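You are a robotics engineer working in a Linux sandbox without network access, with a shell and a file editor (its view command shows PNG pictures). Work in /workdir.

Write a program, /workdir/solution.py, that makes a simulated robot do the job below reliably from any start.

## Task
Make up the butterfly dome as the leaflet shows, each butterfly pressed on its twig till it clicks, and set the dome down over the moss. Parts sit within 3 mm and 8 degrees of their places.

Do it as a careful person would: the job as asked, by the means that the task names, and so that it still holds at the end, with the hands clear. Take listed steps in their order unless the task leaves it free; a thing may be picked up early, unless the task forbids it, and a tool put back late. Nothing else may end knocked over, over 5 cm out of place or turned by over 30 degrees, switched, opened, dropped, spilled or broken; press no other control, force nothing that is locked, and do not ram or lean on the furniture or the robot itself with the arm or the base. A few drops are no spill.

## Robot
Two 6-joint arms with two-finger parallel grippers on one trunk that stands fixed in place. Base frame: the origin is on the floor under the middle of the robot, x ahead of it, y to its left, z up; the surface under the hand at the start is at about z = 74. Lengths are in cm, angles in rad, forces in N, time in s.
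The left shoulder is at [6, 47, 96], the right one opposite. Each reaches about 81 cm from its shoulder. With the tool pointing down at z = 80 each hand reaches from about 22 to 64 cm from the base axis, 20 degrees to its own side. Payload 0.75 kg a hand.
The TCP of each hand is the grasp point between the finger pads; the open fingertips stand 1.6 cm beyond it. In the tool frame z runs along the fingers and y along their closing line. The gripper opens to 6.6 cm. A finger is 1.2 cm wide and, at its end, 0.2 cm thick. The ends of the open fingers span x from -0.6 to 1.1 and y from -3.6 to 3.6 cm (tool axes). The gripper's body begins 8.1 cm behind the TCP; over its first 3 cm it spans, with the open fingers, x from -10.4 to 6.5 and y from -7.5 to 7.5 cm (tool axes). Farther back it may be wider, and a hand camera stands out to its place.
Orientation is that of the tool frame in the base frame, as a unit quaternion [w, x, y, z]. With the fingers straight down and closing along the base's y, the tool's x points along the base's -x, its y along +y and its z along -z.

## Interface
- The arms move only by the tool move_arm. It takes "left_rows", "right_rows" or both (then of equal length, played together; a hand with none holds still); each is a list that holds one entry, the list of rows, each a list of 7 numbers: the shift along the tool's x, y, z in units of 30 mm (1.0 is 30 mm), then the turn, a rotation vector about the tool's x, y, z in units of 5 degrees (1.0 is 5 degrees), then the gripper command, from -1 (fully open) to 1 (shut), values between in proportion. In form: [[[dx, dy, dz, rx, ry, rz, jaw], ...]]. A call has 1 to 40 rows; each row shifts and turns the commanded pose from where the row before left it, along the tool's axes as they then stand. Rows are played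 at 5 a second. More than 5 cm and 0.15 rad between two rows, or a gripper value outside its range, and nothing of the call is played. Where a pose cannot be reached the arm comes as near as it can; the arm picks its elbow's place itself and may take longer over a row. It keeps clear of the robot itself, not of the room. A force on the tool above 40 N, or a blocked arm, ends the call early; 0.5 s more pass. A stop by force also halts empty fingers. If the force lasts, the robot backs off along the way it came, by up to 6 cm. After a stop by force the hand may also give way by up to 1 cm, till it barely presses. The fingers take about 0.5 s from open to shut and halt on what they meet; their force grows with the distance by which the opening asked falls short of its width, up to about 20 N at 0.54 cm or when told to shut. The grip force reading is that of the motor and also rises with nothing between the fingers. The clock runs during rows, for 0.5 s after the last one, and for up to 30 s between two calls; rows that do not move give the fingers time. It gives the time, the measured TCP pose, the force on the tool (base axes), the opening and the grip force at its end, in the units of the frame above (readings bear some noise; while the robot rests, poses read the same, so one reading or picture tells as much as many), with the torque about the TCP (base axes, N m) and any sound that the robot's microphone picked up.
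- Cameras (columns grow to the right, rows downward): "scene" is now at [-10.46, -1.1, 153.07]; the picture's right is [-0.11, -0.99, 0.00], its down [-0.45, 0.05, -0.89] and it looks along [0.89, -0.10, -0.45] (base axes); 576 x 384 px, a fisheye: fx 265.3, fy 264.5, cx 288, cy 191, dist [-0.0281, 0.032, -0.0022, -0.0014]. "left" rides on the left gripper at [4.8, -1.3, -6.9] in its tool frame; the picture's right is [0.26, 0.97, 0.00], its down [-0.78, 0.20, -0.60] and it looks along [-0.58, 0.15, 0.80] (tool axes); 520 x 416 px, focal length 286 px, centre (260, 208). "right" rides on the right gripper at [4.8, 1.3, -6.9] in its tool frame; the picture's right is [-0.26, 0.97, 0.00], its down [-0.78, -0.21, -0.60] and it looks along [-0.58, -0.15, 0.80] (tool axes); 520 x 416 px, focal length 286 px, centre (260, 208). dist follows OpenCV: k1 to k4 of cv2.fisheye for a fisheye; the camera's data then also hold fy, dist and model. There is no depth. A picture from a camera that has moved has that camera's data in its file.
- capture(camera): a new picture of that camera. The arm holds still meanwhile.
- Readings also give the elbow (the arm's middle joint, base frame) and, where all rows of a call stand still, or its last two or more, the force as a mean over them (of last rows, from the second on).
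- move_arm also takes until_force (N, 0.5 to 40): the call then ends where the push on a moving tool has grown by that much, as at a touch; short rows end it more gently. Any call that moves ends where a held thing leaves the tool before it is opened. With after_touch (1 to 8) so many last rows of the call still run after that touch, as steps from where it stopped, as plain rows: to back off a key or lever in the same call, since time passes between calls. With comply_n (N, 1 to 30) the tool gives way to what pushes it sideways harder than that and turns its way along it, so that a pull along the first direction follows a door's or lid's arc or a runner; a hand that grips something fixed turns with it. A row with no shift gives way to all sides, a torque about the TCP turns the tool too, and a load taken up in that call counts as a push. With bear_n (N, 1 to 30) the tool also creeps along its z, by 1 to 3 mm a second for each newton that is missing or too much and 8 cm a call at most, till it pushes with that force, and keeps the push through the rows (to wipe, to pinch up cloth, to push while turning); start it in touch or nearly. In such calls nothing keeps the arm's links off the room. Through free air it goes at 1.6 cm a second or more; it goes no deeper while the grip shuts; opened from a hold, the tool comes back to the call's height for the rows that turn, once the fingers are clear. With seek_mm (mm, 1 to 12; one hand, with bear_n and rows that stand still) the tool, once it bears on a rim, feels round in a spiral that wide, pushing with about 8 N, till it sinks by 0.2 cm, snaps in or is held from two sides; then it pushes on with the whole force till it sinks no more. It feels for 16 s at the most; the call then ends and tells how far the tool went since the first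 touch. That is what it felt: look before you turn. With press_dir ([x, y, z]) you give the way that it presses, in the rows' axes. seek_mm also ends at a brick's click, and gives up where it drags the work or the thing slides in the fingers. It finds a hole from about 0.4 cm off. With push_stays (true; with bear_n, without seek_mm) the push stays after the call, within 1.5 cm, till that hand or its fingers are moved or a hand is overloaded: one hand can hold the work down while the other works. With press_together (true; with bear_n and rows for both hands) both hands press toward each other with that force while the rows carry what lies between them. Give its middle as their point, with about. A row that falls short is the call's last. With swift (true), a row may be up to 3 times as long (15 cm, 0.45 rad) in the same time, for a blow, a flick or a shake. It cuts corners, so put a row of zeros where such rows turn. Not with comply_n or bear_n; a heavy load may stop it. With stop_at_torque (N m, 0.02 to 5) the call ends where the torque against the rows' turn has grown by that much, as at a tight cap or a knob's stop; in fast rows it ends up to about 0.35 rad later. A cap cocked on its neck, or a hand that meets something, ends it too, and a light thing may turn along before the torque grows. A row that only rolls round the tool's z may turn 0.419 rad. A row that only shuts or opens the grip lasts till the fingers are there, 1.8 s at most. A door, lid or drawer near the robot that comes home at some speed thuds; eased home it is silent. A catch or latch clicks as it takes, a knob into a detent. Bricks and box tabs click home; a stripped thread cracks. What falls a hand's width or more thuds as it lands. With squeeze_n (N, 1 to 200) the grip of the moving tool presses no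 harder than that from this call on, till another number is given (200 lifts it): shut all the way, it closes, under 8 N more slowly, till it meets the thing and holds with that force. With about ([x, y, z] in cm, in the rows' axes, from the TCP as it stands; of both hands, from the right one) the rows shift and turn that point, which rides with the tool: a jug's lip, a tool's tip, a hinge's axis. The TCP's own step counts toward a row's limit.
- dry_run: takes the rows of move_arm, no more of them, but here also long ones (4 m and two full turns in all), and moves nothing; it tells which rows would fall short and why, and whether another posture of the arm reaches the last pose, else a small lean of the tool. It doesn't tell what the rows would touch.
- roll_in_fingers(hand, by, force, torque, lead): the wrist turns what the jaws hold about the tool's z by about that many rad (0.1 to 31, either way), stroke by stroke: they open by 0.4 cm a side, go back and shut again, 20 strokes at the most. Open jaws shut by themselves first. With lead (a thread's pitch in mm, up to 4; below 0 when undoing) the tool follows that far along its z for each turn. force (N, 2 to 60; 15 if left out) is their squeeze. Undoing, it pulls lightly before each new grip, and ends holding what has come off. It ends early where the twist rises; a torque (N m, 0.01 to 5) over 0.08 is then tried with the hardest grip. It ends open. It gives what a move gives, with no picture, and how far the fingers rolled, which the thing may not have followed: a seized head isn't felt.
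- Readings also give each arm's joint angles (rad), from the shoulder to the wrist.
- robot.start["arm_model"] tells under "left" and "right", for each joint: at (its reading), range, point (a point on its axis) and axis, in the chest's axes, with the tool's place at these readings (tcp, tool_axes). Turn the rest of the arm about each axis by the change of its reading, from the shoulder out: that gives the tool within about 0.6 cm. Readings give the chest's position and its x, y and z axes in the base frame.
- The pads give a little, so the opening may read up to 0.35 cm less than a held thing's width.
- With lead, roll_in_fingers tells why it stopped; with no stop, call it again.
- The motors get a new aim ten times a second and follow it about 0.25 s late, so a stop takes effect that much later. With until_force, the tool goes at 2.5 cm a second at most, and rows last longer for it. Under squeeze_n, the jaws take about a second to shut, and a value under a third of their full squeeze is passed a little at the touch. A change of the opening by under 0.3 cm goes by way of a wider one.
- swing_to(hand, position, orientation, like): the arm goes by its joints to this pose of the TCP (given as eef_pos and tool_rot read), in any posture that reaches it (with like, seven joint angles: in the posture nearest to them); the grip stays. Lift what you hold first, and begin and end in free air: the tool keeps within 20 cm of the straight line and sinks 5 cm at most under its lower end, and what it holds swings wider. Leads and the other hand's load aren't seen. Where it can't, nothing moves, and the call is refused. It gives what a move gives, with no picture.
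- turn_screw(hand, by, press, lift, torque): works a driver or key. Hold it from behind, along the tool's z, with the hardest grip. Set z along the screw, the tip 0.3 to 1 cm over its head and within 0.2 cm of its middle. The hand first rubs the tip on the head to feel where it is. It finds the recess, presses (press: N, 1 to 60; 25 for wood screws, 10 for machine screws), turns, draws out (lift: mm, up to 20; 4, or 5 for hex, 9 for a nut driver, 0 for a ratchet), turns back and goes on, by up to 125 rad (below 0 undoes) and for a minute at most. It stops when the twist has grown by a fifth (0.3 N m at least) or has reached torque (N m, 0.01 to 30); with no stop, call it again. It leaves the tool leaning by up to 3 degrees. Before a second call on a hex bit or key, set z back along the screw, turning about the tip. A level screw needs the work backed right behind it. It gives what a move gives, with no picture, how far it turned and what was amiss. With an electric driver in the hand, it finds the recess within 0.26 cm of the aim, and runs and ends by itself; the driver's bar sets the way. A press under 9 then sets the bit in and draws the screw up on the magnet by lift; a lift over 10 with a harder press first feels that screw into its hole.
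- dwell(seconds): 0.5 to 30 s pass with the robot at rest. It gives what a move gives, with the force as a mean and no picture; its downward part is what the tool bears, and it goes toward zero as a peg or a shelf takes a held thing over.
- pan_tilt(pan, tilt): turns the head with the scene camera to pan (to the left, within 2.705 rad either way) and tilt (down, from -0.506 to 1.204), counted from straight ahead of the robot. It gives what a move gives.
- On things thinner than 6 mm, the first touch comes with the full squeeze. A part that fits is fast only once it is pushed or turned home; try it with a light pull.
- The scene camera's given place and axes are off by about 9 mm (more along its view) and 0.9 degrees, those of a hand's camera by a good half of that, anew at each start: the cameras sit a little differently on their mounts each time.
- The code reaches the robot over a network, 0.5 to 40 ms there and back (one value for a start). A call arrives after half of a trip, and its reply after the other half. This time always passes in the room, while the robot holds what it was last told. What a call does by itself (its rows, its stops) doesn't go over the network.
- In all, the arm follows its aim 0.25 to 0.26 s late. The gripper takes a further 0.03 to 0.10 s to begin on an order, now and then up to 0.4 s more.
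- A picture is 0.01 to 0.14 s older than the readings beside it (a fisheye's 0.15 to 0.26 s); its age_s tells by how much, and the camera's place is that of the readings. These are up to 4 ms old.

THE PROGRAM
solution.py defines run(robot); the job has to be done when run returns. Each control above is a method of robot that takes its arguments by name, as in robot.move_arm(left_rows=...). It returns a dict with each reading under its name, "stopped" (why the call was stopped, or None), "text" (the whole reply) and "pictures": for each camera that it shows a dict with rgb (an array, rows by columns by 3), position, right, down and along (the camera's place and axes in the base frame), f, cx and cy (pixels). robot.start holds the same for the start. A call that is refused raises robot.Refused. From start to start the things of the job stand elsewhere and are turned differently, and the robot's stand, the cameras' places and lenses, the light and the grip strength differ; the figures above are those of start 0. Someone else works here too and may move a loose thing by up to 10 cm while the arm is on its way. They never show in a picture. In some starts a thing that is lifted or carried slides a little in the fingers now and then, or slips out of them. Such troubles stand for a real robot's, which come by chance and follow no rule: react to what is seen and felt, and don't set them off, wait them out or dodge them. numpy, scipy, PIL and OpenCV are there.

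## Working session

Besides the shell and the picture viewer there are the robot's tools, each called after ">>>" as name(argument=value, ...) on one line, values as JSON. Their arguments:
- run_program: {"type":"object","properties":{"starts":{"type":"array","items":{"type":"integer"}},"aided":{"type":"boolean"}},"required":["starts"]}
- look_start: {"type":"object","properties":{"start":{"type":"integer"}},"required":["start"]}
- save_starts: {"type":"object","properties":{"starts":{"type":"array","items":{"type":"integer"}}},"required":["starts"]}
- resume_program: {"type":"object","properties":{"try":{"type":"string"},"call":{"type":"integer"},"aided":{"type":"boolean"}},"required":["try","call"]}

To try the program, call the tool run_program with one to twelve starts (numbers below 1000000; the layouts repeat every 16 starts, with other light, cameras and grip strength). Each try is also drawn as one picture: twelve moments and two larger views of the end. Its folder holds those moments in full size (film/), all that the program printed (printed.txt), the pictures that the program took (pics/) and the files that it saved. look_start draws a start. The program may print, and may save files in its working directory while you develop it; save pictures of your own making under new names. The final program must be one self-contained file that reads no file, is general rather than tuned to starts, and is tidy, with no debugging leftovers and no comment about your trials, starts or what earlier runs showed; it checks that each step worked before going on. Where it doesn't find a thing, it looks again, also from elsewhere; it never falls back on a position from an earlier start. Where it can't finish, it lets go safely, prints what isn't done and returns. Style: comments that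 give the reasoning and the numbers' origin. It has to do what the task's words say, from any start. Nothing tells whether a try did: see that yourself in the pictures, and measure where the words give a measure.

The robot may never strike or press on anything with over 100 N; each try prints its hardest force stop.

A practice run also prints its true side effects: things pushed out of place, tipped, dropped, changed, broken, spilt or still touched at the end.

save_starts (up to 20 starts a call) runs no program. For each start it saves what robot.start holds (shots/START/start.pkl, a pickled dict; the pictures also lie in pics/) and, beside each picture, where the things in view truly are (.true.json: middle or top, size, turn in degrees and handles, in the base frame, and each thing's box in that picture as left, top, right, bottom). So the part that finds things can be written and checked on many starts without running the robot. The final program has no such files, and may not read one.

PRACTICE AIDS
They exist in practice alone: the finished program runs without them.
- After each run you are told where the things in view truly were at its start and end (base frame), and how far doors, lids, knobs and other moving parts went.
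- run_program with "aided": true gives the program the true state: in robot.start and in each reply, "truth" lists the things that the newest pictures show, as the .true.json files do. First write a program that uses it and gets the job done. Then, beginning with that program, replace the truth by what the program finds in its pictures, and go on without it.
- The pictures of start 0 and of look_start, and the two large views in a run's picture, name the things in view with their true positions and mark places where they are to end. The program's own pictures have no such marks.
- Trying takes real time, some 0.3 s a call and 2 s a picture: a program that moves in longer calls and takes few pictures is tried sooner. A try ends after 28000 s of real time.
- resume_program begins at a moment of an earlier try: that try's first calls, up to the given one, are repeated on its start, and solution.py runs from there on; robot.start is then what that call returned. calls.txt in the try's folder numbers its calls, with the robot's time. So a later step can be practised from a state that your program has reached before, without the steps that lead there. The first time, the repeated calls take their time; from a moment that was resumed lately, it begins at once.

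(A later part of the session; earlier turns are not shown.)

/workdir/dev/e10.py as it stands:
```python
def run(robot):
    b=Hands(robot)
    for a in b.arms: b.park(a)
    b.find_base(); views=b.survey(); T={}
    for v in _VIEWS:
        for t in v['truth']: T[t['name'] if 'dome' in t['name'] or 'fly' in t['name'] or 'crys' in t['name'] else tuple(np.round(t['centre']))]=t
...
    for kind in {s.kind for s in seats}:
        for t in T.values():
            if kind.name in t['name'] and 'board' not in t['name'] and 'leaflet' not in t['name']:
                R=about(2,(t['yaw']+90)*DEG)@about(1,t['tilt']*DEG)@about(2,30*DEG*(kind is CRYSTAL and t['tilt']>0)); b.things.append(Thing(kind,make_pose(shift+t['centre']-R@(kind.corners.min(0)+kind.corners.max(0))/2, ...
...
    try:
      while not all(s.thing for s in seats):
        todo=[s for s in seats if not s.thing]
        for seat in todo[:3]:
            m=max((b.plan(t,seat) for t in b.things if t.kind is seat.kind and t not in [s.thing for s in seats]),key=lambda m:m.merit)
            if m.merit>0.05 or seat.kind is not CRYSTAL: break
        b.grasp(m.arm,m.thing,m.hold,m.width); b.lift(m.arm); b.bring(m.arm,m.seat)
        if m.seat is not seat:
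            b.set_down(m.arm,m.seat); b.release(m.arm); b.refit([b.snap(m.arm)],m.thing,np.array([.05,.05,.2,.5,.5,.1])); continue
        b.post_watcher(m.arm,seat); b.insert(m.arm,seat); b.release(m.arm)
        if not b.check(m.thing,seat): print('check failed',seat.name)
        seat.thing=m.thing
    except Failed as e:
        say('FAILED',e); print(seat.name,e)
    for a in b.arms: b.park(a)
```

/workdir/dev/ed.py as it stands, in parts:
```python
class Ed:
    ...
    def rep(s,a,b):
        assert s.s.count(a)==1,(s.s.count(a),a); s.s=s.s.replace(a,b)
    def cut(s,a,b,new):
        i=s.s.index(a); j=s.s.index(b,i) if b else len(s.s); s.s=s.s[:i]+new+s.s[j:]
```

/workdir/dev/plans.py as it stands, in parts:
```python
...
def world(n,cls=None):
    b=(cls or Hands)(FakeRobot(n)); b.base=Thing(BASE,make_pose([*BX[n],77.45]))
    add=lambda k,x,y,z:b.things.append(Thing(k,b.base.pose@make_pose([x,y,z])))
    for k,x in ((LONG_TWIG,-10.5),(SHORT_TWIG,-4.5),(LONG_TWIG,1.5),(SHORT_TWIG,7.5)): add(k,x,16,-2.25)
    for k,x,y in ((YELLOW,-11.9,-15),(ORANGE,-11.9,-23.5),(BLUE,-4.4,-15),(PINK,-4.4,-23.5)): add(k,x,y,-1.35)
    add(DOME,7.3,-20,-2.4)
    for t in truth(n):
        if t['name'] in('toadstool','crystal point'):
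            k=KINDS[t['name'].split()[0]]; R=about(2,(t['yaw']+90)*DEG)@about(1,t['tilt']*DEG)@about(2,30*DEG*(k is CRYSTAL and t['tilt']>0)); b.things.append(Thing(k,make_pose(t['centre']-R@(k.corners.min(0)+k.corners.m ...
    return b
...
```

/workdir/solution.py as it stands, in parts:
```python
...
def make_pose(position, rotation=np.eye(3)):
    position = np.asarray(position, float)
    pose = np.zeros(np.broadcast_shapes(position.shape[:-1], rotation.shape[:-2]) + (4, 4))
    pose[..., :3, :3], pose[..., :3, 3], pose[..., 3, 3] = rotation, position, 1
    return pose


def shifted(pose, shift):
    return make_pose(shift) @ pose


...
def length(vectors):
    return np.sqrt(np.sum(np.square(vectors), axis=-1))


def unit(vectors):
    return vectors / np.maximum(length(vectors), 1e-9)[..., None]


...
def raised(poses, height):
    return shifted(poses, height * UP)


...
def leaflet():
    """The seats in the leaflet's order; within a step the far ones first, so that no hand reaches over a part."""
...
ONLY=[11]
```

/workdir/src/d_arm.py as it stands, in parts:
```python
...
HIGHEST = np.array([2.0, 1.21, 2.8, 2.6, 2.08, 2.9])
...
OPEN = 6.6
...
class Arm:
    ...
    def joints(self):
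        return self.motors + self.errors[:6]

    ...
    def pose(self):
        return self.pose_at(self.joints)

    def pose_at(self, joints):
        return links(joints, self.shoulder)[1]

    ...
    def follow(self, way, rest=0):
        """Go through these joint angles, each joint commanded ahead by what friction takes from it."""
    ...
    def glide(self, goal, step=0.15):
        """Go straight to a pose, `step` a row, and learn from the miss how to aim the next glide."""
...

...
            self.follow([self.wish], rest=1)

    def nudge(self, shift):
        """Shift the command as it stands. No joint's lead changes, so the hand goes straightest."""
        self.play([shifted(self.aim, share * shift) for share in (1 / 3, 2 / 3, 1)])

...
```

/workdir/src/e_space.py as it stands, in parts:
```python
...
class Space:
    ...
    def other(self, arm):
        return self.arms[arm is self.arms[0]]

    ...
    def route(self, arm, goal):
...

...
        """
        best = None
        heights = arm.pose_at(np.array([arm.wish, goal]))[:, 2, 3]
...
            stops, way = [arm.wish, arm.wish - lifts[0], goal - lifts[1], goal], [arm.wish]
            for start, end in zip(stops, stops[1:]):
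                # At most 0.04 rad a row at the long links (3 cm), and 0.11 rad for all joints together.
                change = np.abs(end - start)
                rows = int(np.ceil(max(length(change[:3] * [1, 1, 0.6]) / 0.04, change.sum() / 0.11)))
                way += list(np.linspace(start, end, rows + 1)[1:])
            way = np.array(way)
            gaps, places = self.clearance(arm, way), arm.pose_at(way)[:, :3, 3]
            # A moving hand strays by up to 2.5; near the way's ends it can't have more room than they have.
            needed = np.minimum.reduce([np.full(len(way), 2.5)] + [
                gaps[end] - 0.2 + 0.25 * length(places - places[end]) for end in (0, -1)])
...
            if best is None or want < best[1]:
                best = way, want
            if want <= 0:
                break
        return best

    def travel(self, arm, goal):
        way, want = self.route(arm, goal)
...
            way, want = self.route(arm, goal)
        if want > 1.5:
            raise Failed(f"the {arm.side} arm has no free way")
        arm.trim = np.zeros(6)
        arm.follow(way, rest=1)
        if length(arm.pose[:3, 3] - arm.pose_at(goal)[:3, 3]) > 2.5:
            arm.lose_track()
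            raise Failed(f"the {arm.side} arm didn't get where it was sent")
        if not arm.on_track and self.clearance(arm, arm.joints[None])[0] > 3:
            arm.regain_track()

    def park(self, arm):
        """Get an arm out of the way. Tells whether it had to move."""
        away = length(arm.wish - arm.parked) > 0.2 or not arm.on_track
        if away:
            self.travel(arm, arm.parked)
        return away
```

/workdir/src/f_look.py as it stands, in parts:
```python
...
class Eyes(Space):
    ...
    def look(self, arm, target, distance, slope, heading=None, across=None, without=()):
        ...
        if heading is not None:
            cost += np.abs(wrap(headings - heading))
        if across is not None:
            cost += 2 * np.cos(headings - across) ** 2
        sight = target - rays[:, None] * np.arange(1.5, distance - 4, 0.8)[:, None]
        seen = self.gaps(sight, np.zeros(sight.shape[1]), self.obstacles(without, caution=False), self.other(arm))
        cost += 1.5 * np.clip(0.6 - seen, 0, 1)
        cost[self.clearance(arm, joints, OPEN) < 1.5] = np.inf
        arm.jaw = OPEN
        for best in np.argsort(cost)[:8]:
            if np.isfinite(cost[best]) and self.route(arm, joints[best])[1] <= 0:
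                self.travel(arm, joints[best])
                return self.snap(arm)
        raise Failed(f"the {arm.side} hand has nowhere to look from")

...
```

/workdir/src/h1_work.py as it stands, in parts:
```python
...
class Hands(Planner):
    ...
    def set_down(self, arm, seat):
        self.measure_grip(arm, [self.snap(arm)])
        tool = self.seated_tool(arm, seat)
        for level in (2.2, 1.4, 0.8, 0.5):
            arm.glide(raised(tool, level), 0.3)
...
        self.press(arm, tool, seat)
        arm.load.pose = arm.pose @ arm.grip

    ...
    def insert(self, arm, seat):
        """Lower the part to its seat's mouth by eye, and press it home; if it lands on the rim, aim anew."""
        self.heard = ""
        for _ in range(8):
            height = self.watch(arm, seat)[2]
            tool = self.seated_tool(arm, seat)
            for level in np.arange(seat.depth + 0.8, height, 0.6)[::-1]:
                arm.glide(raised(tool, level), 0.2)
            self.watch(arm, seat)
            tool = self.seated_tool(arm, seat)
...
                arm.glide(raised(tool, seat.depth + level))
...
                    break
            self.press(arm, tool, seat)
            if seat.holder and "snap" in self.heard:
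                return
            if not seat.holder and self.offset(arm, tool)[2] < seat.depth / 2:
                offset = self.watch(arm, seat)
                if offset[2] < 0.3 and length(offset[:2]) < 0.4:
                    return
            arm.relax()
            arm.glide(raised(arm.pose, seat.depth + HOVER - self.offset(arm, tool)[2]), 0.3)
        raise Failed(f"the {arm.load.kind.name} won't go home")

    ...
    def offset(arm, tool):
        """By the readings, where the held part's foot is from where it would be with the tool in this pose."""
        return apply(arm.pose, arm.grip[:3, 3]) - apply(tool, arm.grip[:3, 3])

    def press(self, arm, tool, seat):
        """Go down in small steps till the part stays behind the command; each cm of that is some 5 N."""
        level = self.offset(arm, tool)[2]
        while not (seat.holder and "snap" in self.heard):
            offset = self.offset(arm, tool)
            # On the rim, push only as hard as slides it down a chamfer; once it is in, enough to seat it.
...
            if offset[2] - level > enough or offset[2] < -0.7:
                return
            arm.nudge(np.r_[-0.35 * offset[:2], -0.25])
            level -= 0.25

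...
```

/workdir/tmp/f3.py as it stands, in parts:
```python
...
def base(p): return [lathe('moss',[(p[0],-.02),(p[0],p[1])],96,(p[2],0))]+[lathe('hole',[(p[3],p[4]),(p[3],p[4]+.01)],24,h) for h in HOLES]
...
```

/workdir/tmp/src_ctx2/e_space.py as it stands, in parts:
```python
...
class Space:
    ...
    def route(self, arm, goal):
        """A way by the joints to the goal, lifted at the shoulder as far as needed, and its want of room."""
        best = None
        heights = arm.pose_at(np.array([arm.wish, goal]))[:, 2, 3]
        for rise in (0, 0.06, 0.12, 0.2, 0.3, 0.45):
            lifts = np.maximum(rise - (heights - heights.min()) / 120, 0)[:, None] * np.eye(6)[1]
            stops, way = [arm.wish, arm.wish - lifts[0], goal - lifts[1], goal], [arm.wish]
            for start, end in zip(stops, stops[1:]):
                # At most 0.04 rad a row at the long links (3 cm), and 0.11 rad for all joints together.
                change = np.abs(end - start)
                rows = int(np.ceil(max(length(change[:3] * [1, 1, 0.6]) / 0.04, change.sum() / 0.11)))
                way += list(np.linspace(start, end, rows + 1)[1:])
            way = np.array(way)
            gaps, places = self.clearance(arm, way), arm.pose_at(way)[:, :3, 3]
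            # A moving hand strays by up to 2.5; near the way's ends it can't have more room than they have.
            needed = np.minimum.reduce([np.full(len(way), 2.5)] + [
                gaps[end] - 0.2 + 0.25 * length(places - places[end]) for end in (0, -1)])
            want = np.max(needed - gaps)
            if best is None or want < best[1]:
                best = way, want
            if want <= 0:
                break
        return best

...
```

```bash
cd /workdir && python3 - <<'EOF'
import sys; sys.path.insert(0,'dev')
from ed import Ed
with Ed('src/d_arm.py') as e:
    if 'def take_up' not in e.s:
        e.rep('''    def nudge(self, shift):''','''    def take_up(self):
        """If the shoulder last went up, take up its friction, so that it starts down together with the elbow."""
        if self.sense[1] < 0.8:
            self.sense[1], self.wish[1] = 1, self.joints[1]
            self.follow([self.wish], rest=1)

    def nudge(self, shift):''')
with Ed('src/e_space.py') as e:
    e.cut('''        """A way by the joints to the goal, lifted''','''            stops, way =''','''        """A way by the joints to the goal, and its want of room.

        As far as needed, the shoulder lifts the hand at both ends, and the elbow folds to draw it in as well.
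        """
        best = None
        heights = arm.pose_at(np.array([arm.wish, goal]))[:, 2, 3]
        for rise, *folds in [(0, 0, 0), *itertools.product((0.06, 0.12, 0.2, 0.3, 0.45, 0.65), *[(0, 0.45, 0.8)] * 2)]:
            lifts = np.maximum(rise - (heights - heights.min()) / 120, 0)[:, None] * [(0, 1, -f, 0, 0, 0) for f in folds]
''')
    e.rep('''            want = np.max(needed - gaps)
''','''            want = np.max(needed - gaps) + 10 * np.any(way[:, 2] > max(HIGHEST[2], *way[[0, -1], 2]))
''')
    e.rep('''        if want > 0 and goal is not arm.parked and self.park(self.other(arm)):''','''        if want > 0 and goal is not arm.parked and not self.other(arm).load and self.park(self.other(arm)):''')
with Ed('src/f_look.py') as e:
    e.rep('''        for best in np.argsort(cost)[:8]:
            if np.isfinite(cost[best]) and self.route(arm, joints[best])[1] <= 0:
                arm.jaw = OPEN
''','''        arm.jaw = OPEN
        for best in np.argsort(cost)[:8]:
            if np.isfinite(cost[best]) and self.route(arm, joints[best])[1] <= 0:
''')
with Ed('src/h1_work.py') as e:
    e.cut('''            # The joints move in steps''','''            self.press(arm, tool, seat)
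            if seat.holder and''','''            # Pressed, the foot slides away from the shoulder; so aim short, and it slides into the mouth.
            tool = shifted(tool, 0.05 * unit((arm.shoulder - tool[:3, 3]) * [1, 1, 0]))
            # The joints move in steps of about 0.1 at the hand, so a glide ends within 0.08 only by luck.
            for level in np.linspace(0.6, 0.3, 6):
                arm.glide(raised(tool, seat.depth + level))
                arm.take_up()
                if length(self.offset(arm, tool)[:2]) < 0.08:
                    break
''')
    e.rep('''            enough = 0.4 if not seat.depth else 0.8 if offset[2] > 0.6 * seat.depth else 3.0 if seat.holder else 1.2
''','''            enough = 0.4 if not seat.depth else 1.0 if offset[2] > 0.6 * seat.depth else 3.0 if seat.holder else 1.2
            enough += 0.5 * (offset[2] > seat.depth + 0.1)  # in the air, it is only friction that holds it back
''')
    e.rep('''            arm.glide(raised(tool, level), 0.3)
        self.press''','''            arm.glide(raised(tool, level), 0.3)
        arm.take_up()
        self.press''')
with Ed('dev/e10.py') as e:
    e.rep("    seats=leaflet()\n","    seats=leaflet(); shift=b.base.pose[:3,3]-[t['centre'] for t in T.values() if 'mossy' in t['name']][0]-[.2,0,1.15]\n")
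    e.rep("make_pose(t['centre']-R@","make_pose(shift+t['centre']-R@")
    e.rep("    try:\n      while","    seats=[seats[i] for i in ONLY]\n    try:\n      while")
EOF
(cat src/*.py dev/e10.py dev/debug.py; echo "ONLY=[11]") > solution.py && python3 -c "import solution"
```

```text
(no output)
```

>>> run_program(starts=[4,8,11,15,1,6], aided=true)

```text
start 4: the program ran to its end; ended at 215 s after 109 calls; force stops 0; side effects: none; picture: runs/020_start4/film.png
truly, at the start (base frame, cm): toadstool middle [33.6, 2.7, 77.2], turned 100.0 degrees; toadstool middle [39.6, 35.6, 77.2], turned -45.0 degrees; crystal point middle [50.7, 35.8, 77.8], turned -52.0 degrees; long twig middle [39.0, 19.5, 79.9], turned -90.0 degrees; long twig middle [51.0, 19.5, 79.9], turned -90.0 degrees; short twig middle [57.0, 19.5, 78.2], turned -90.0 degrees; short twig middle [45.0, 19.5, 78.2], turned -90.0 degrees; clear dome middle [56.8, -16.5, 83.3], turned -90.0 degrees; blue butterfly middle [45.1, -11.5, 77.0], turned -90.0 degrees; orange butterfly middle [37.6, -20.0, 77.0], turned -90.0 degrees; yellow butterfly middle [37.6, -11.5, 77.0], turned -90.0 degrees; pink butterfly middle [45.1, -20.0, 77.0], turned -90.0 degrees; mossy base middle [49.5, 3.5, 76.3], turned -90.0 degrees; butterfly dome project board middle [48.5, 3.5, 75.3], turned -90.0 degrees
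truly, at the end (base frame, cm): toadstool middle [33.6, 2.7, 77.2], turned 100.0 degrees; toadstool middle [39.6, 35.6, 77.2], turned -45.0 degrees; long twig middle [39.0, 19.5, 79.9], turned -90.0 degrees; long twig middle [51.0, 19.5, 79.9], turned -90.0 degrees; short twig middle [57.0, 19.5, 78.2], turned -90.0 degrees; clear dome middle [49.6, 3.5, 84.9], turned -90.0 degrees; blue butterfly middle [45.0, -11.5, 77.0], turned -90.0 degrees; orange butterfly middle [37.5, -20.0, 77.0], turned -90.0 degrees; yellow butterfly middle [37.5, -11.5, 77.0], turned -90.0 degrees; pink butterfly middle [45.0, -20.0, 77.0], turned -90.0 degrees

start 8: the program ran to its end; ended at 204 s after 106 calls; force stops 0; side effects: none; picture: runs/020_start8/film.png
truly, at the start (base frame, cm): toadstool middle [54.1, 18.5, 77.2], turned -19.0 degrees; toadstool middle [31.2, 19.3, 77.2], turned -179.0 degrees; long twig middle [29.0, 14.5, 79.9], turned -90.0 degrees; long twig middle [41.0, 14.5, 79.9], turned -90.0 degrees; short twig middle [47.0, 14.5, 78.2], turned -90.0 degrees; short twig middle [35.0, 14.5, 78.2], turned -90.0 degrees; clear dome middle [46.8, -21.5, 83.3], turned -90.0 degrees; blue butterfly middle [35.1, -16.5, 77.0], turned -90.0 degrees; orange butterfly middle [27.6, -25.0, 77.0], turned -90.0 degrees; yellow butterfly middle [27.6, -16.5, 77.0], turned -90.0 degrees; pink butterfly middle [35.1, -25.0, 77.0], turned -90.0 degrees; mossy base middle [39.5, -1.5, 76.3], turned -90.0 degrees; butterfly dome project board middle [38.5, -1.5, 75.3], turned -90.0 degrees; butterfly dome leaflet middle [70.1, 8.7, 87.3], turned -86.0 degrees
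truly, at the end (base frame, cm): toadstool middle [31.2, 19.3, 77.2], turned -179.0 degrees; crystal point middle [53.9, 2.9, 77.8], turned 147.0 degrees; long twig middle [29.0, 14.5, 79.9], turned -90.0 degrees; long twig middle [41.0, 14.5, 79.9], turned -90.0 degrees; short twig middle [47.0, 14.5, 78.2], turned -90.0 degrees; clear dome middle [39.6, -1.4, 84.9], turned -65.0 degrees; blue butterfly middle [35.1, -16.5, 77.0], turned -90.0 degrees; orange butterfly middle [27.6, -25.0, 77.0], turned -90.0 degrees; yellow butterfly middle [27.6, -16.5, 77.0], turned -90.0 degrees; pink butterfly middle [35.1, -25.0, 77.0], turned -90.0 degrees; purple t-shirt middle [57.5, 49.4, 77.5], its own corners (two of the hem, then the upper outer ends) [[61.8, 49.4, 74.5], [57.5, 51.0, 74.5], [52.6, 57.4, 74.5], [58.6, 38.8, 74.7]], the middle of its top edge [52.5, 46.9, 74.5], 20% lying open; green t-shirt middle [56.5, -52.4, 77.5], its own corners (two of the hem, then the upper outer ends) [[52.2, -52.4, 74.5], [56.5, -54.0, 74.5], [61.4, -60.4, 74.5], [55.4, -41.8, 74.7]], the middle of its top edge [61.5, -49.9, 74.5], 20% lying open

start 11: the program ran to its end; ended at 198 s after 100 calls; force stops 0; side effects: none; picture: runs/020_start11/film.png
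truly, at the start (base frame, cm): toadstool middle [61.3, 4.8, 77.2], turned 159.0 degrees; toadstool middle [60.2, -4.3, 77.2], turned 73.0 degrees; crystal point middle [29.5, -11.3, 76.7], turned 49.0 degrees; long twig middle [39.0, 4.5, 79.9], turned -90.0 degrees; long twig middle [51.0, 4.5, 79.9], turned -90.0 degrees; short twig middle [57.0, 4.5, 78.2], turned -90.0 degrees; short twig middle [45.0, 4.5, 78.2], turned -90.0 degrees; clear dome middle [56.8, -31.5, 83.3], turned -90.0 degrees; blue butterfly middle [45.1, -26.5, 77.0], turned -90.0 degrees; orange butterfly middle [37.6, -35.0, 77.0], turned -90.0 degrees; yellow butterfly middle [37.6, -26.5, 77.0], turned -90.0 degrees; pink butterfly middle [45.1, -35.0, 77.0], turned -90.0 degrees; mossy base middle [49.5, -11.5, 76.3], turned -90.0 degrees; butterfly dome project board middle [48.5, -11.5, 75.3], turned -90.0 degrees
truly, at the end (base frame, cm): toadstool middle [60.2, -4.3, 77.2], turned 73.0 degrees; crystal point middle [29.5, -11.3, 76.7], turned 49.0 degrees; long twig middle [39.0, 4.5, 79.9], turned -90.0 degrees; long twig middle [51.0, 4.5, 79.9], turned -90.0 degrees; short twig middle [57.0, 4.5, 78.2], turned -90.0 degrees; short twig middle [45.0, 4.5, 78.2], turned -90.0 degrees; clear dome middle [49.7, -11.4, 84.9], turned -68.0 degrees; blue butterfly middle [45.1, -26.5, 77.0], turned -90.0 degrees; orange butterfly middle [37.6, -35.0, 77.0], turned -90.0 degrees; yellow butterfly middle [37.6, -26.5, 77.0], turned -90.0 degrees; pink butterfly middle [45.1, -35.0, 77.0], turned -90.0 degrees

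start 15: the program ran to its end; ended at 201 s after 100 calls; force stops 0; side effects: none; picture: runs/020_start15/film.png
truly, at the start (base frame, cm): toadstool middle [44.6, 17.1, 77.2], turned 12.0 degrees; toadstool middle [44.6, -3.8, 77.2], turned -128.0 degrees; crystal point middle [61.9, 19.3, 77.8], turned 178.0 degrees; long twig middle [49.0, 14.5, 79.9], turned -90.0 degrees; long twig middle [61.0, 14.5, 79.9], turned -90.0 degrees; short twig middle [67.0, 14.5, 78.2], turned -90.0 degrees; short twig middle [55.0, 14.5, 78.2], turned -90.0 degrees; clear dome middle [66.8, -21.5, 83.3], turned -90.0 degrees; blue butterfly middle [55.1, -16.5, 77.0], turned -90.0 degrees; orange butterfly middle [47.6, -25.0, 77.0], turned -90.0 degrees; yellow butterfly middle [47.6, -16.5, 77.0], turned -90.0 degrees; pink butterfly middle [55.1, -25.0, 77.0], turned -90.0 degrees; mossy base middle [59.5, -1.5, 76.3], turned -90.0 degrees; butterfly dome project board middle [58.5, -1.5, 75.3], turned -90.0 degrees
truly, at the end (base frame, cm): toadstool middle [44.6, 17.1, 77.2], turned 12.0 degrees; toadstool middle [44.6, -3.8, 77.2], turned -128.0 degrees; long twig middle [49.0, 14.5, 79.9], turned -90.0 degrees; long twig middle [61.0, 14.5, 79.9], turned -90.0 degrees; short twig middle [67.0, 14.5, 78.2], turned -90.0 degrees; clear dome middle [59.4, -1.6, 84.9], turned -63.0 degrees; blue butterfly middle [55.1, -16.5, 77.0], turned -90.0 degrees; orange butterfly middle [47.6, -25.0, 77.0], turned -90.0 degrees; yellow butterfly middle [47.6, -16.5, 77.0], turned -90.0 degrees; pink butterfly middle [55.1, -25.0, 77.0], turned -90.0 degrees

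start 1: the program ran to its end; ended at 206 s after 106 calls; force stops 0; side effects: none; picture: runs/020_start1/film.png
truly, at the start (base frame, cm): toadstool middle [52.3, 18.8, 77.2], turned 102.0 degrees; toadstool middle [68.3, 18.2, 77.2], turned 164.0 degrees; crystal point middle [57.3, 28.8, 77.8], turned 151.0 degrees; long twig middle [44.0, 14.5, 79.9], turned -90.0 degrees; long twig middle [56.0, 14.5, 79.9], turned -90.0 degrees; short twig middle [62.0, 14.5, 78.2], turned -90.0 degrees; short twig middle [50.0, 14.5, 78.2], turned -90.0 degrees; clear dome middle [61.8, -21.5, 83.3], turned -90.0 degrees; blue butterfly middle [50.1, -16.5, 77.0], turned -90.0 degrees; orange butterfly middle [42.6, -25.0, 77.0], turned -90.0 degrees; yellow butterfly middle [42.6, -16.5, 77.0], turned -90.0 degrees; pink butterfly middle [50.1, -25.0, 77.0], turned -90.0 degrees; mossy base middle [54.5, -1.5, 76.3], turned -90.0 degrees; butterfly dome project board middle [53.5, -1.5, 75.3], turned -90.0 degrees
truly, at the end (base frame, cm): toadstool middle [52.3, 18.8, 77.2], turned 102.0 degrees; long twig middle [44.0, 14.5, 79.9], turned -90.0 degrees; long twig middle [56.0, 14.5, 79.9], turned -90.0 degrees; short twig middle [62.0, 14.5, 78.2], turned -90.0 degrees; clear dome middle [54.4, -1.6, 84.9], turned -77.0 degrees; blue butterfly middle [50.1, -16.5, 77.0], turned -90.0 degrees; orange butterfly middle [42.6, -25.0, 77.0], turned -90.0 degrees; yellow butterfly middle [42.6, -16.5, 77.0], turned -90.0 degrees; pink butterfly middle [50.1, -25.0, 77.0], turned -90.0 degrees

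start 6: the program ran to its end; ended at 209 s after 103 calls; force stops 0; side effects: none; picture: runs/020_start6/film.png
truly, at the start (base frame, cm): toadstool middle [30.0, 16.2, 77.2], turned -171.0 degrees; toadstool middle [55.7, 11.0, 77.2], turned 102.0 degrees; crystal point middle [55.3, 26.1, 77.8], turned 179.0 degrees; long twig middle [34.0, 19.5, 79.9], turned -90.0 degrees; long twig middle [46.0, 19.5, 79.9], turned -90.0 degrees; short twig middle [40.0, 19.5, 78.2], turned -90.0 degrees; clear dome middle [51.8, -16.5, 83.3], turned -90.0 degrees; blue butterfly middle [40.1, -11.5, 77.0], turned -90.0 degrees; orange butterfly middle [32.6, -20.0, 77.0], turned -90.0 degrees; yellow butterfly middle [32.6, -11.5, 77.0], turned -90.0 degrees; pink butterfly middle [40.1, -20.0, 77.0], turned -90.0 degrees; mossy base middle [44.5, 3.5, 76.3], turned -90.0 degrees; butterfly dome project board middle [43.5, 3.5, 75.3], turned -90.0 degrees
truly, at the end (base frame, cm): toadstool middle [30.0, 16.2, 77.2], turned -171.0 degrees; toadstool middle [55.7, 11.0, 77.2], turned 102.0 degrees; long twig middle [34.0, 19.5, 79.9], turned -90.0 degrees; long twig middle [46.0, 19.5, 79.9], turned -90.0 degrees; short twig middle [52.0, 19.5, 78.2], turned -90.0 degrees; clear dome middle [44.6, 3.7, 84.9], turned -65.0 degrees; blue butterfly middle [40.1, -11.5, 77.0], turned -90.0 degrees; orange butterfly middle [32.6, -20.0, 77.0], turned -90.0 degrees; yellow butterfly middle [32.6, -11.5, 77.0], turned -90.0 degrees; pink butterfly middle [40.1, -20.0, 77.0], turned -90.0 degrees
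```

```bash
cd /workdir; cat > dev/tr.sh <<'EOF'
#!/bin/bash
# tr.sh RUN from to
awk -v a=${2:-0} -v b=${3:-99999} '$1>=a && $1<=b' runs/$1/trace.txt | grep -v -E " snap [0-9]" | sed -e 's/miss(r,t,z mm)/m/; s/  */ /g; s/F \[[^]]*\]//' | cut -c1-${4:-165}
EOF
chmod +x dev/tr.sh; dev/tr.sh 020_start6 108; grep -h CHECK runs/020_*/trace.txt
```

```text
109 travel right [ 47.33 -27.01 100.78] tilt 5 head 71 miss [ 0.03 -0. 0. ] q [ 0.42 0.3 1.35 0.06 1.44 -0.82] call 38
109 cal ['fingers'] [-0.24 0.08 0.28 -1.1 0.53 0.99 0.34 -0.09 0.02] [ 0.49 -0.3 -0.29 0.19 0.17 -0.05] [44.77 3.08 77.27] lean 0.0 yaw -1 0.3s
114 travel right [ 46.3 -10.38 97.82] tilt 12 head 52 miss [0.22 0.1 0.04] q [ 0.72 0.52 1.1 0.04 1.31 -0.19] call 40
114 cal ['base', 'fingers'] [-0.25 0.01 0.54 -1.21 0.27 0.88 0.26 -0.1 0.01] [ 0.51 -0.3 -0.29 0.18 0.2 -0.02] [44.85 3.12 77.26] lean 0.0 yaw -1 0.4s
114 PLAN dome over the moss from [ 51.95 -16.88 90. ] 1.01 right [ 51.85 -16.94 91.23] tilt 35 head 30 dome ove 0.1s
114 GRASP call 41
120 travel right [ 49.12 -18.52 95.74] tilt 35 head 30 miss [-0.01 -0.13 -0.23] q [ 0.6 0.22 1.76 -0.08 0.56 0.13] call 42
120 fit 0 dome [0.71] [181] [ 51.82 -17.01 74.87] lean 0.2 yaw -1 moved [-0.14 -0.13 0.01] | truth err [ 0.05 -0.52 -0.18] tilt 0 yaw 0.0
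122 glide r to [ 50.12 -17.99 93.34] m [-0.8 0. -0.4]  w 3.8 call 44
123 glide r to [ 50.88 -17.58 92.11] m [-0.2 0.1 0.2]  w 3.8 call 45
124 glide r to [ 51.48 -17.25 91.13] m [-0. 0.2 0.3]  w 3.8 call 46
126 glide r to [ 51.88 -17.03 90.47] m [0.4 0.3 0.3]  w 3.8 call 47
128 jaw 0 -> 2.76 8.8 call 48
130 jaw 0 -> 2.7 32.1 call 49
130 LIFT call 49
131 glide r to [ 51.82 -17.01 75.47] m [-1.7 0.1 -6.1]  w 2.7 call 50
133 glide r to [ 51.82 -17.01 76.37] m [-5.3 0.6 -7.6]  w 2.7 call 51
135 glide r to [ 51.82 -17.01 77.87] m [-3.8 2.6 -5.1]  w 2.7 call 52
135 fit 1 dome [0.77] [218] [ 51.29 -16.98 77.38] lean 1.1 yaw -1 moved [-0.04 0.04 -0.02] | truth err [-0.05 -0.55 -0.17] tilt 0 yaw 0.0
135 BRING call 53
140 travel right [ 44.85 3.1 105.31] tilt 35 head 54 miss [-0.31 0.07 -0.59] q [ 0.9 0.6 0.83 0.03 1.09 -0.05] call 54
140 POST_WATCHER call 54
147 travel left [36.26 13.94 94.35] tilt 33 head -58 miss [-0.12 -0.02 0.09] q [-0.76 0.06 2.01 -0.28 0.52 0.46] call 55
147 INSERT call 56
147 fit 2 base [0. 0.88] [ 0 331] [44.82 3.27 77.26] lean 0.0 yaw -1 moved [-0.03 0.15 0. ] 
147 fit 3 base [0.] [0] [44.82 3.27 77.26] lean 0.0 yaw -1 moved [0. 0. 0.] 
147 fit 5 dome [0.78 0.61] [218 283] [44.6 3.16 88.31] lean 0.3 yaw 25 moved [ 0.15 0.12 -0. ] | truth err [ 0.39 -0.4 -0.24] tilt 0 yaw 26.0
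147 WATCH offset [-0.22 -0.11 11.85] lean 0.3
149 glide r to [44.82 3.27 88.26] m [-4.5 0.8 -6.4]  w 2.7 call 59
150 glide r to [44.82 3.27 87.66] m [ -3.8 0.6 -10.6]  w 2.7 call 60
151 glide r to [44.82 3.27 87.06] m [-1.8 -0.7 -6.5]  w 2.7 call 61
152 glide r to [44.82 3.27 86.46] m [-2.1 1.1 -4.1]  w 2.7 call 62
153 glide r to [44.82 3.27 85.86] m [-1.3 0.3 -2.8]  w 2.7 call 63
154 glide r to [44.82 3.27 85.26] m [-0.7 -0.3 1.4]  w 2.7 call 64
156 glide r to [44.82 3.27 84.66] m [ 0.3 -0.5 2.7]  w 2.7 call 65
158 glide r to [44.82 3.27 84.06] m [ 0.5 -0.6 -2.9]  w 2.7 call 66
159 glide r to [44.82 3.27 83.46] m [ 1.1 -0.4 0.7]  w 2.7 call 67
160 glide r to [44.82 3.27 82.86] m [0.9 1.2 2.4]  w 2.7 call 68
162 glide r to [44.82 3.27 82.26] m [ 0.8 -0.7 3.7]  w 2.7 call 69
164 glide r to [44.82 3.27 81.66] m [ 0.1 -0.8 0.6]  w 2.7 call 70
166 glide r to [44.82 3.27 81.06] m [0.5 0. 2.8]  w 2.7 call 71
167 glide r to [44.82 3.27 80.46] m [1.5 1.6 0.7]  w 2.7 call 72
169 glide r to [44.82 3.27 79.86] m [-0.8 -0.3 -0.1]  w 2.7 call 73
170 glide r to [44.82 3.27 79.26] m [0.4 1.7 1.5]  w 2.7 call 74
172 glide r to [44.82 3.27 78.66] m [-2. -1.2 -1.4]  w 2.7 call 75
173 glide r to [44.82 3.27 78.06] m [ 0.8 -0.6 -0.1]  w 2.7 call 76
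173 fit 6 base [0. 0.71] [ 0 79] [44.86 3.25 77.26] lean 0.0 yaw -1 moved [ 0.04 -0.02 0. ] 
173 fit 7 base [0.] [0] [44.86 3.25 77.26] lean 0.0 yaw -1 moved [0. 0. 0.] 
173 fit 9 dome [0.72 0.34] [216 294] [44.89 3.49 78.09] lean 0.5 yaw 25 moved [-0.03 0.21 -0.02] | truth err [ 0.39 -0.29 -0.16] tilt 0 yaw 26.0
173 fit 10 dome [0.72 0.33] [216 294] [44.89 3.49 78.1 ] lean 0.6 yaw 25 moved [0.34 0.74 0.44] | truth err [ 0.39 -0.29 -0.15] tilt 0 yaw 26.0
173 fit 11 dome [0.71 0.33] [216 294] [44.89 3.48 78.09] lean 0.5 yaw 25 moved [-0.3 -0.16 0.64] | truth err [ 0.39 -0.29 -0.16] tilt 0 yaw 26.0
173 fit 12 dome [0.73 0.34] [216 294] [44.9 3.48 78.09] lean 0.5 yaw 25 moved [ 2.66 3.97 -0.75] | truth err [ 0.39 -0.29 -0.16] tilt 0 yaw 26.0
173 fit 13 dome [0.72 0.34] [216 294] [44.89 3.49 78.09] lean 0.5 yaw 25 moved [-0.42 -0.33 -0.48] | truth err [ 0.39 -0.29 -0.16] tilt 0 yaw 26.0
173 fit 14 dome [0.72 0.34] [216 294] [44.89 3.49 78.09] lean 0.5 yaw 25 moved [ 0.23 0.58 -0.68] | truth err [ 0.39 -0.29 -0.16] tilt 0 yaw 26.0
173 fit 15 dome [0.28 0.16] [252 266] [48.36 8.21 79.12] lean 22.4 yaw 25 moved [0.73 1.17 0.33] | truth err [2.01 1.96 0.24] tilt 0 yaw 26.0
173 fit 16 dome [0.72 0.33] [216 294] [44.89 3.49 78.09] lean 0.5 yaw 25 moved [-0.04 0.21 -0.02] | truth err [ 0.39 -0.29 -0.16] tilt 0 yaw 26.0
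173 WATCH offset [0.04 0.23 1.63] lean 0.5
175 glide r to [44.83 3.21 77.86] m [-2.3 -0. -1.7]  w 2.7 call 79
176 glide r to [44.83 3.21 77.8 ] m [-1.2 -0.3 -1. ]  w 2.7 call 80
177 glide r to [44.83 3.21 77.74] m [ 0.2 1.1 -0.1]  w 2.7 call 81
178 PRESS call 82
179 nudge [ 0.02 -0.01 -0.25] foot [44.81 3.27 77.49]  w 2.7 call 83
180 nudge [ 0.01 -0.02 -0.25] foot [44.88 3.26 77.24]  w 2.7 call 84
181 nudge [-0.02 -0.02 -0.25] foot [44.79 3.18 77.07]  w 2.7 call 85
182 nudge [ 0.01 0.01 -0.25] foot [44.79 3.13 76.74]  w 2.7 call 86
184 nudge [ 0.01 0.03 -0.25] foot [44.9 3.22 76.61]  w 2.7 call 87
185 nudge [-0.03 -0. -0.25] foot [44.89 3.26 76.51]  w 2.7 call 88
186 nudge [-0.02 -0.01 -0.25] foot [44.99 3.36 76.5 ]  w 2.7 call 89
187 nudge [-0.06 -0.05 -0.25] foot [45.17 3.52 76.44]  w 2.7 call 90
188 nudge [-0.12 -0.11 -0.25] foot [45.23 3.56 76.42]  w 2.7 call 91
189 nudge [-0.14 -0.12 -0.25] foot [45.33 3.62 76.42]  w 2.7 call 92
189 fit 17 base [0. 0.57] [ 31 241] [44.86 3.29 77.26] lean 0.0 yaw -0 moved [-0. 0.04 0. ] 
189 fit 18 base [0.] [30] [44.86 3.29 77.26] lean 0.0 yaw -0 moved [0. 0. 0.] 
189 fit 19 base [0.58] [241] [44.86 3.29 77.26] lean 0.0 yaw -0 moved [-0. -0. 0.] 
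189 fit 20 dome [0.76 0.57] [214 249] [45.03 3.42 76.47] lean 0.6 yaw 25 moved [-0.34 -0.23 0.01] | truth err [ 0.45 -0.36 -0.18] tilt 0 yaw 25.0
189 WATCH offset [0.17 0.13 0.01] lean 0.6
189 RELEASE call 94
192 jaw 3.8 -> 3.83 0.1 call 96
193 glide r to [44.8 2.95 92.96] m [1.7 0.2 2.5]  w 3.83 call 97
195 glide r to [44.31 2.28 94.29] m [1. 0.2 2.1]  w 3.83 call 98
197 glide r to [43.16 0.71 97.45] m [ 1.5 -0.7 2.1]  w 3.83 call 99
197 fit 21 base [0.71 0. ] [231 16] [44.86 3.3 77.26] lean 0.0 yaw -0 moved [0. 0. 0.] 
197 fit 23 base [0.] [17] [44.86 3.3 77.26] lean 0.0 yaw -0 moved [0. 0. 0.] 
197 fit 24 dome [0.61 0.8 ] [274 159] [45.05 3.39 76.43] lean 0.4 yaw 26 moved [ 0.19 0.09 -0.04] | truth err [ 0.44 -0.38 -0.23] tilt 0 yaw 25.0
197 CHECK dome over the moss True [ 0.19 0.09 -0.04] lean 0.4 yaw 27
204 travel left [ 33.31 35.18 111.73] tilt -3 head -23 miss [ 0. 0.06 -0.06] q [-0.4 -0.15 1.55 0. 1.8 0. ] call 102
209 travel right [ 33.67 -35.18 111.68] tilt -3 head 23 miss [ 0.13 -0.01 0.01] q [ 0.4 -0.15 1.55 0. 1.8 0. ] call 103
209 cpu 12.193696342
194 CHECK dome over the moss True [-0.04 -0.2  -0.01] lean 0.3 yaw 14
186 CHECK dome over the moss True [0.17 0.   0.07] lean 0.4 yaw 21
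188 CHECK dome over the moss True [-0.05 -0.2  -0.03] lean 0.6 yaw 32
202 CHECK dome over the moss True [ 0.19 -0.12 -0.02] lean 0.2 yaw -2
197 CHECK dome over the moss True [ 0.19  0.09 -0.04] lean 0.4 yaw 27
192 CHECK dome over the moss True [ 0.21  0.05 -0.01] lean 0.6 yaw 27
```

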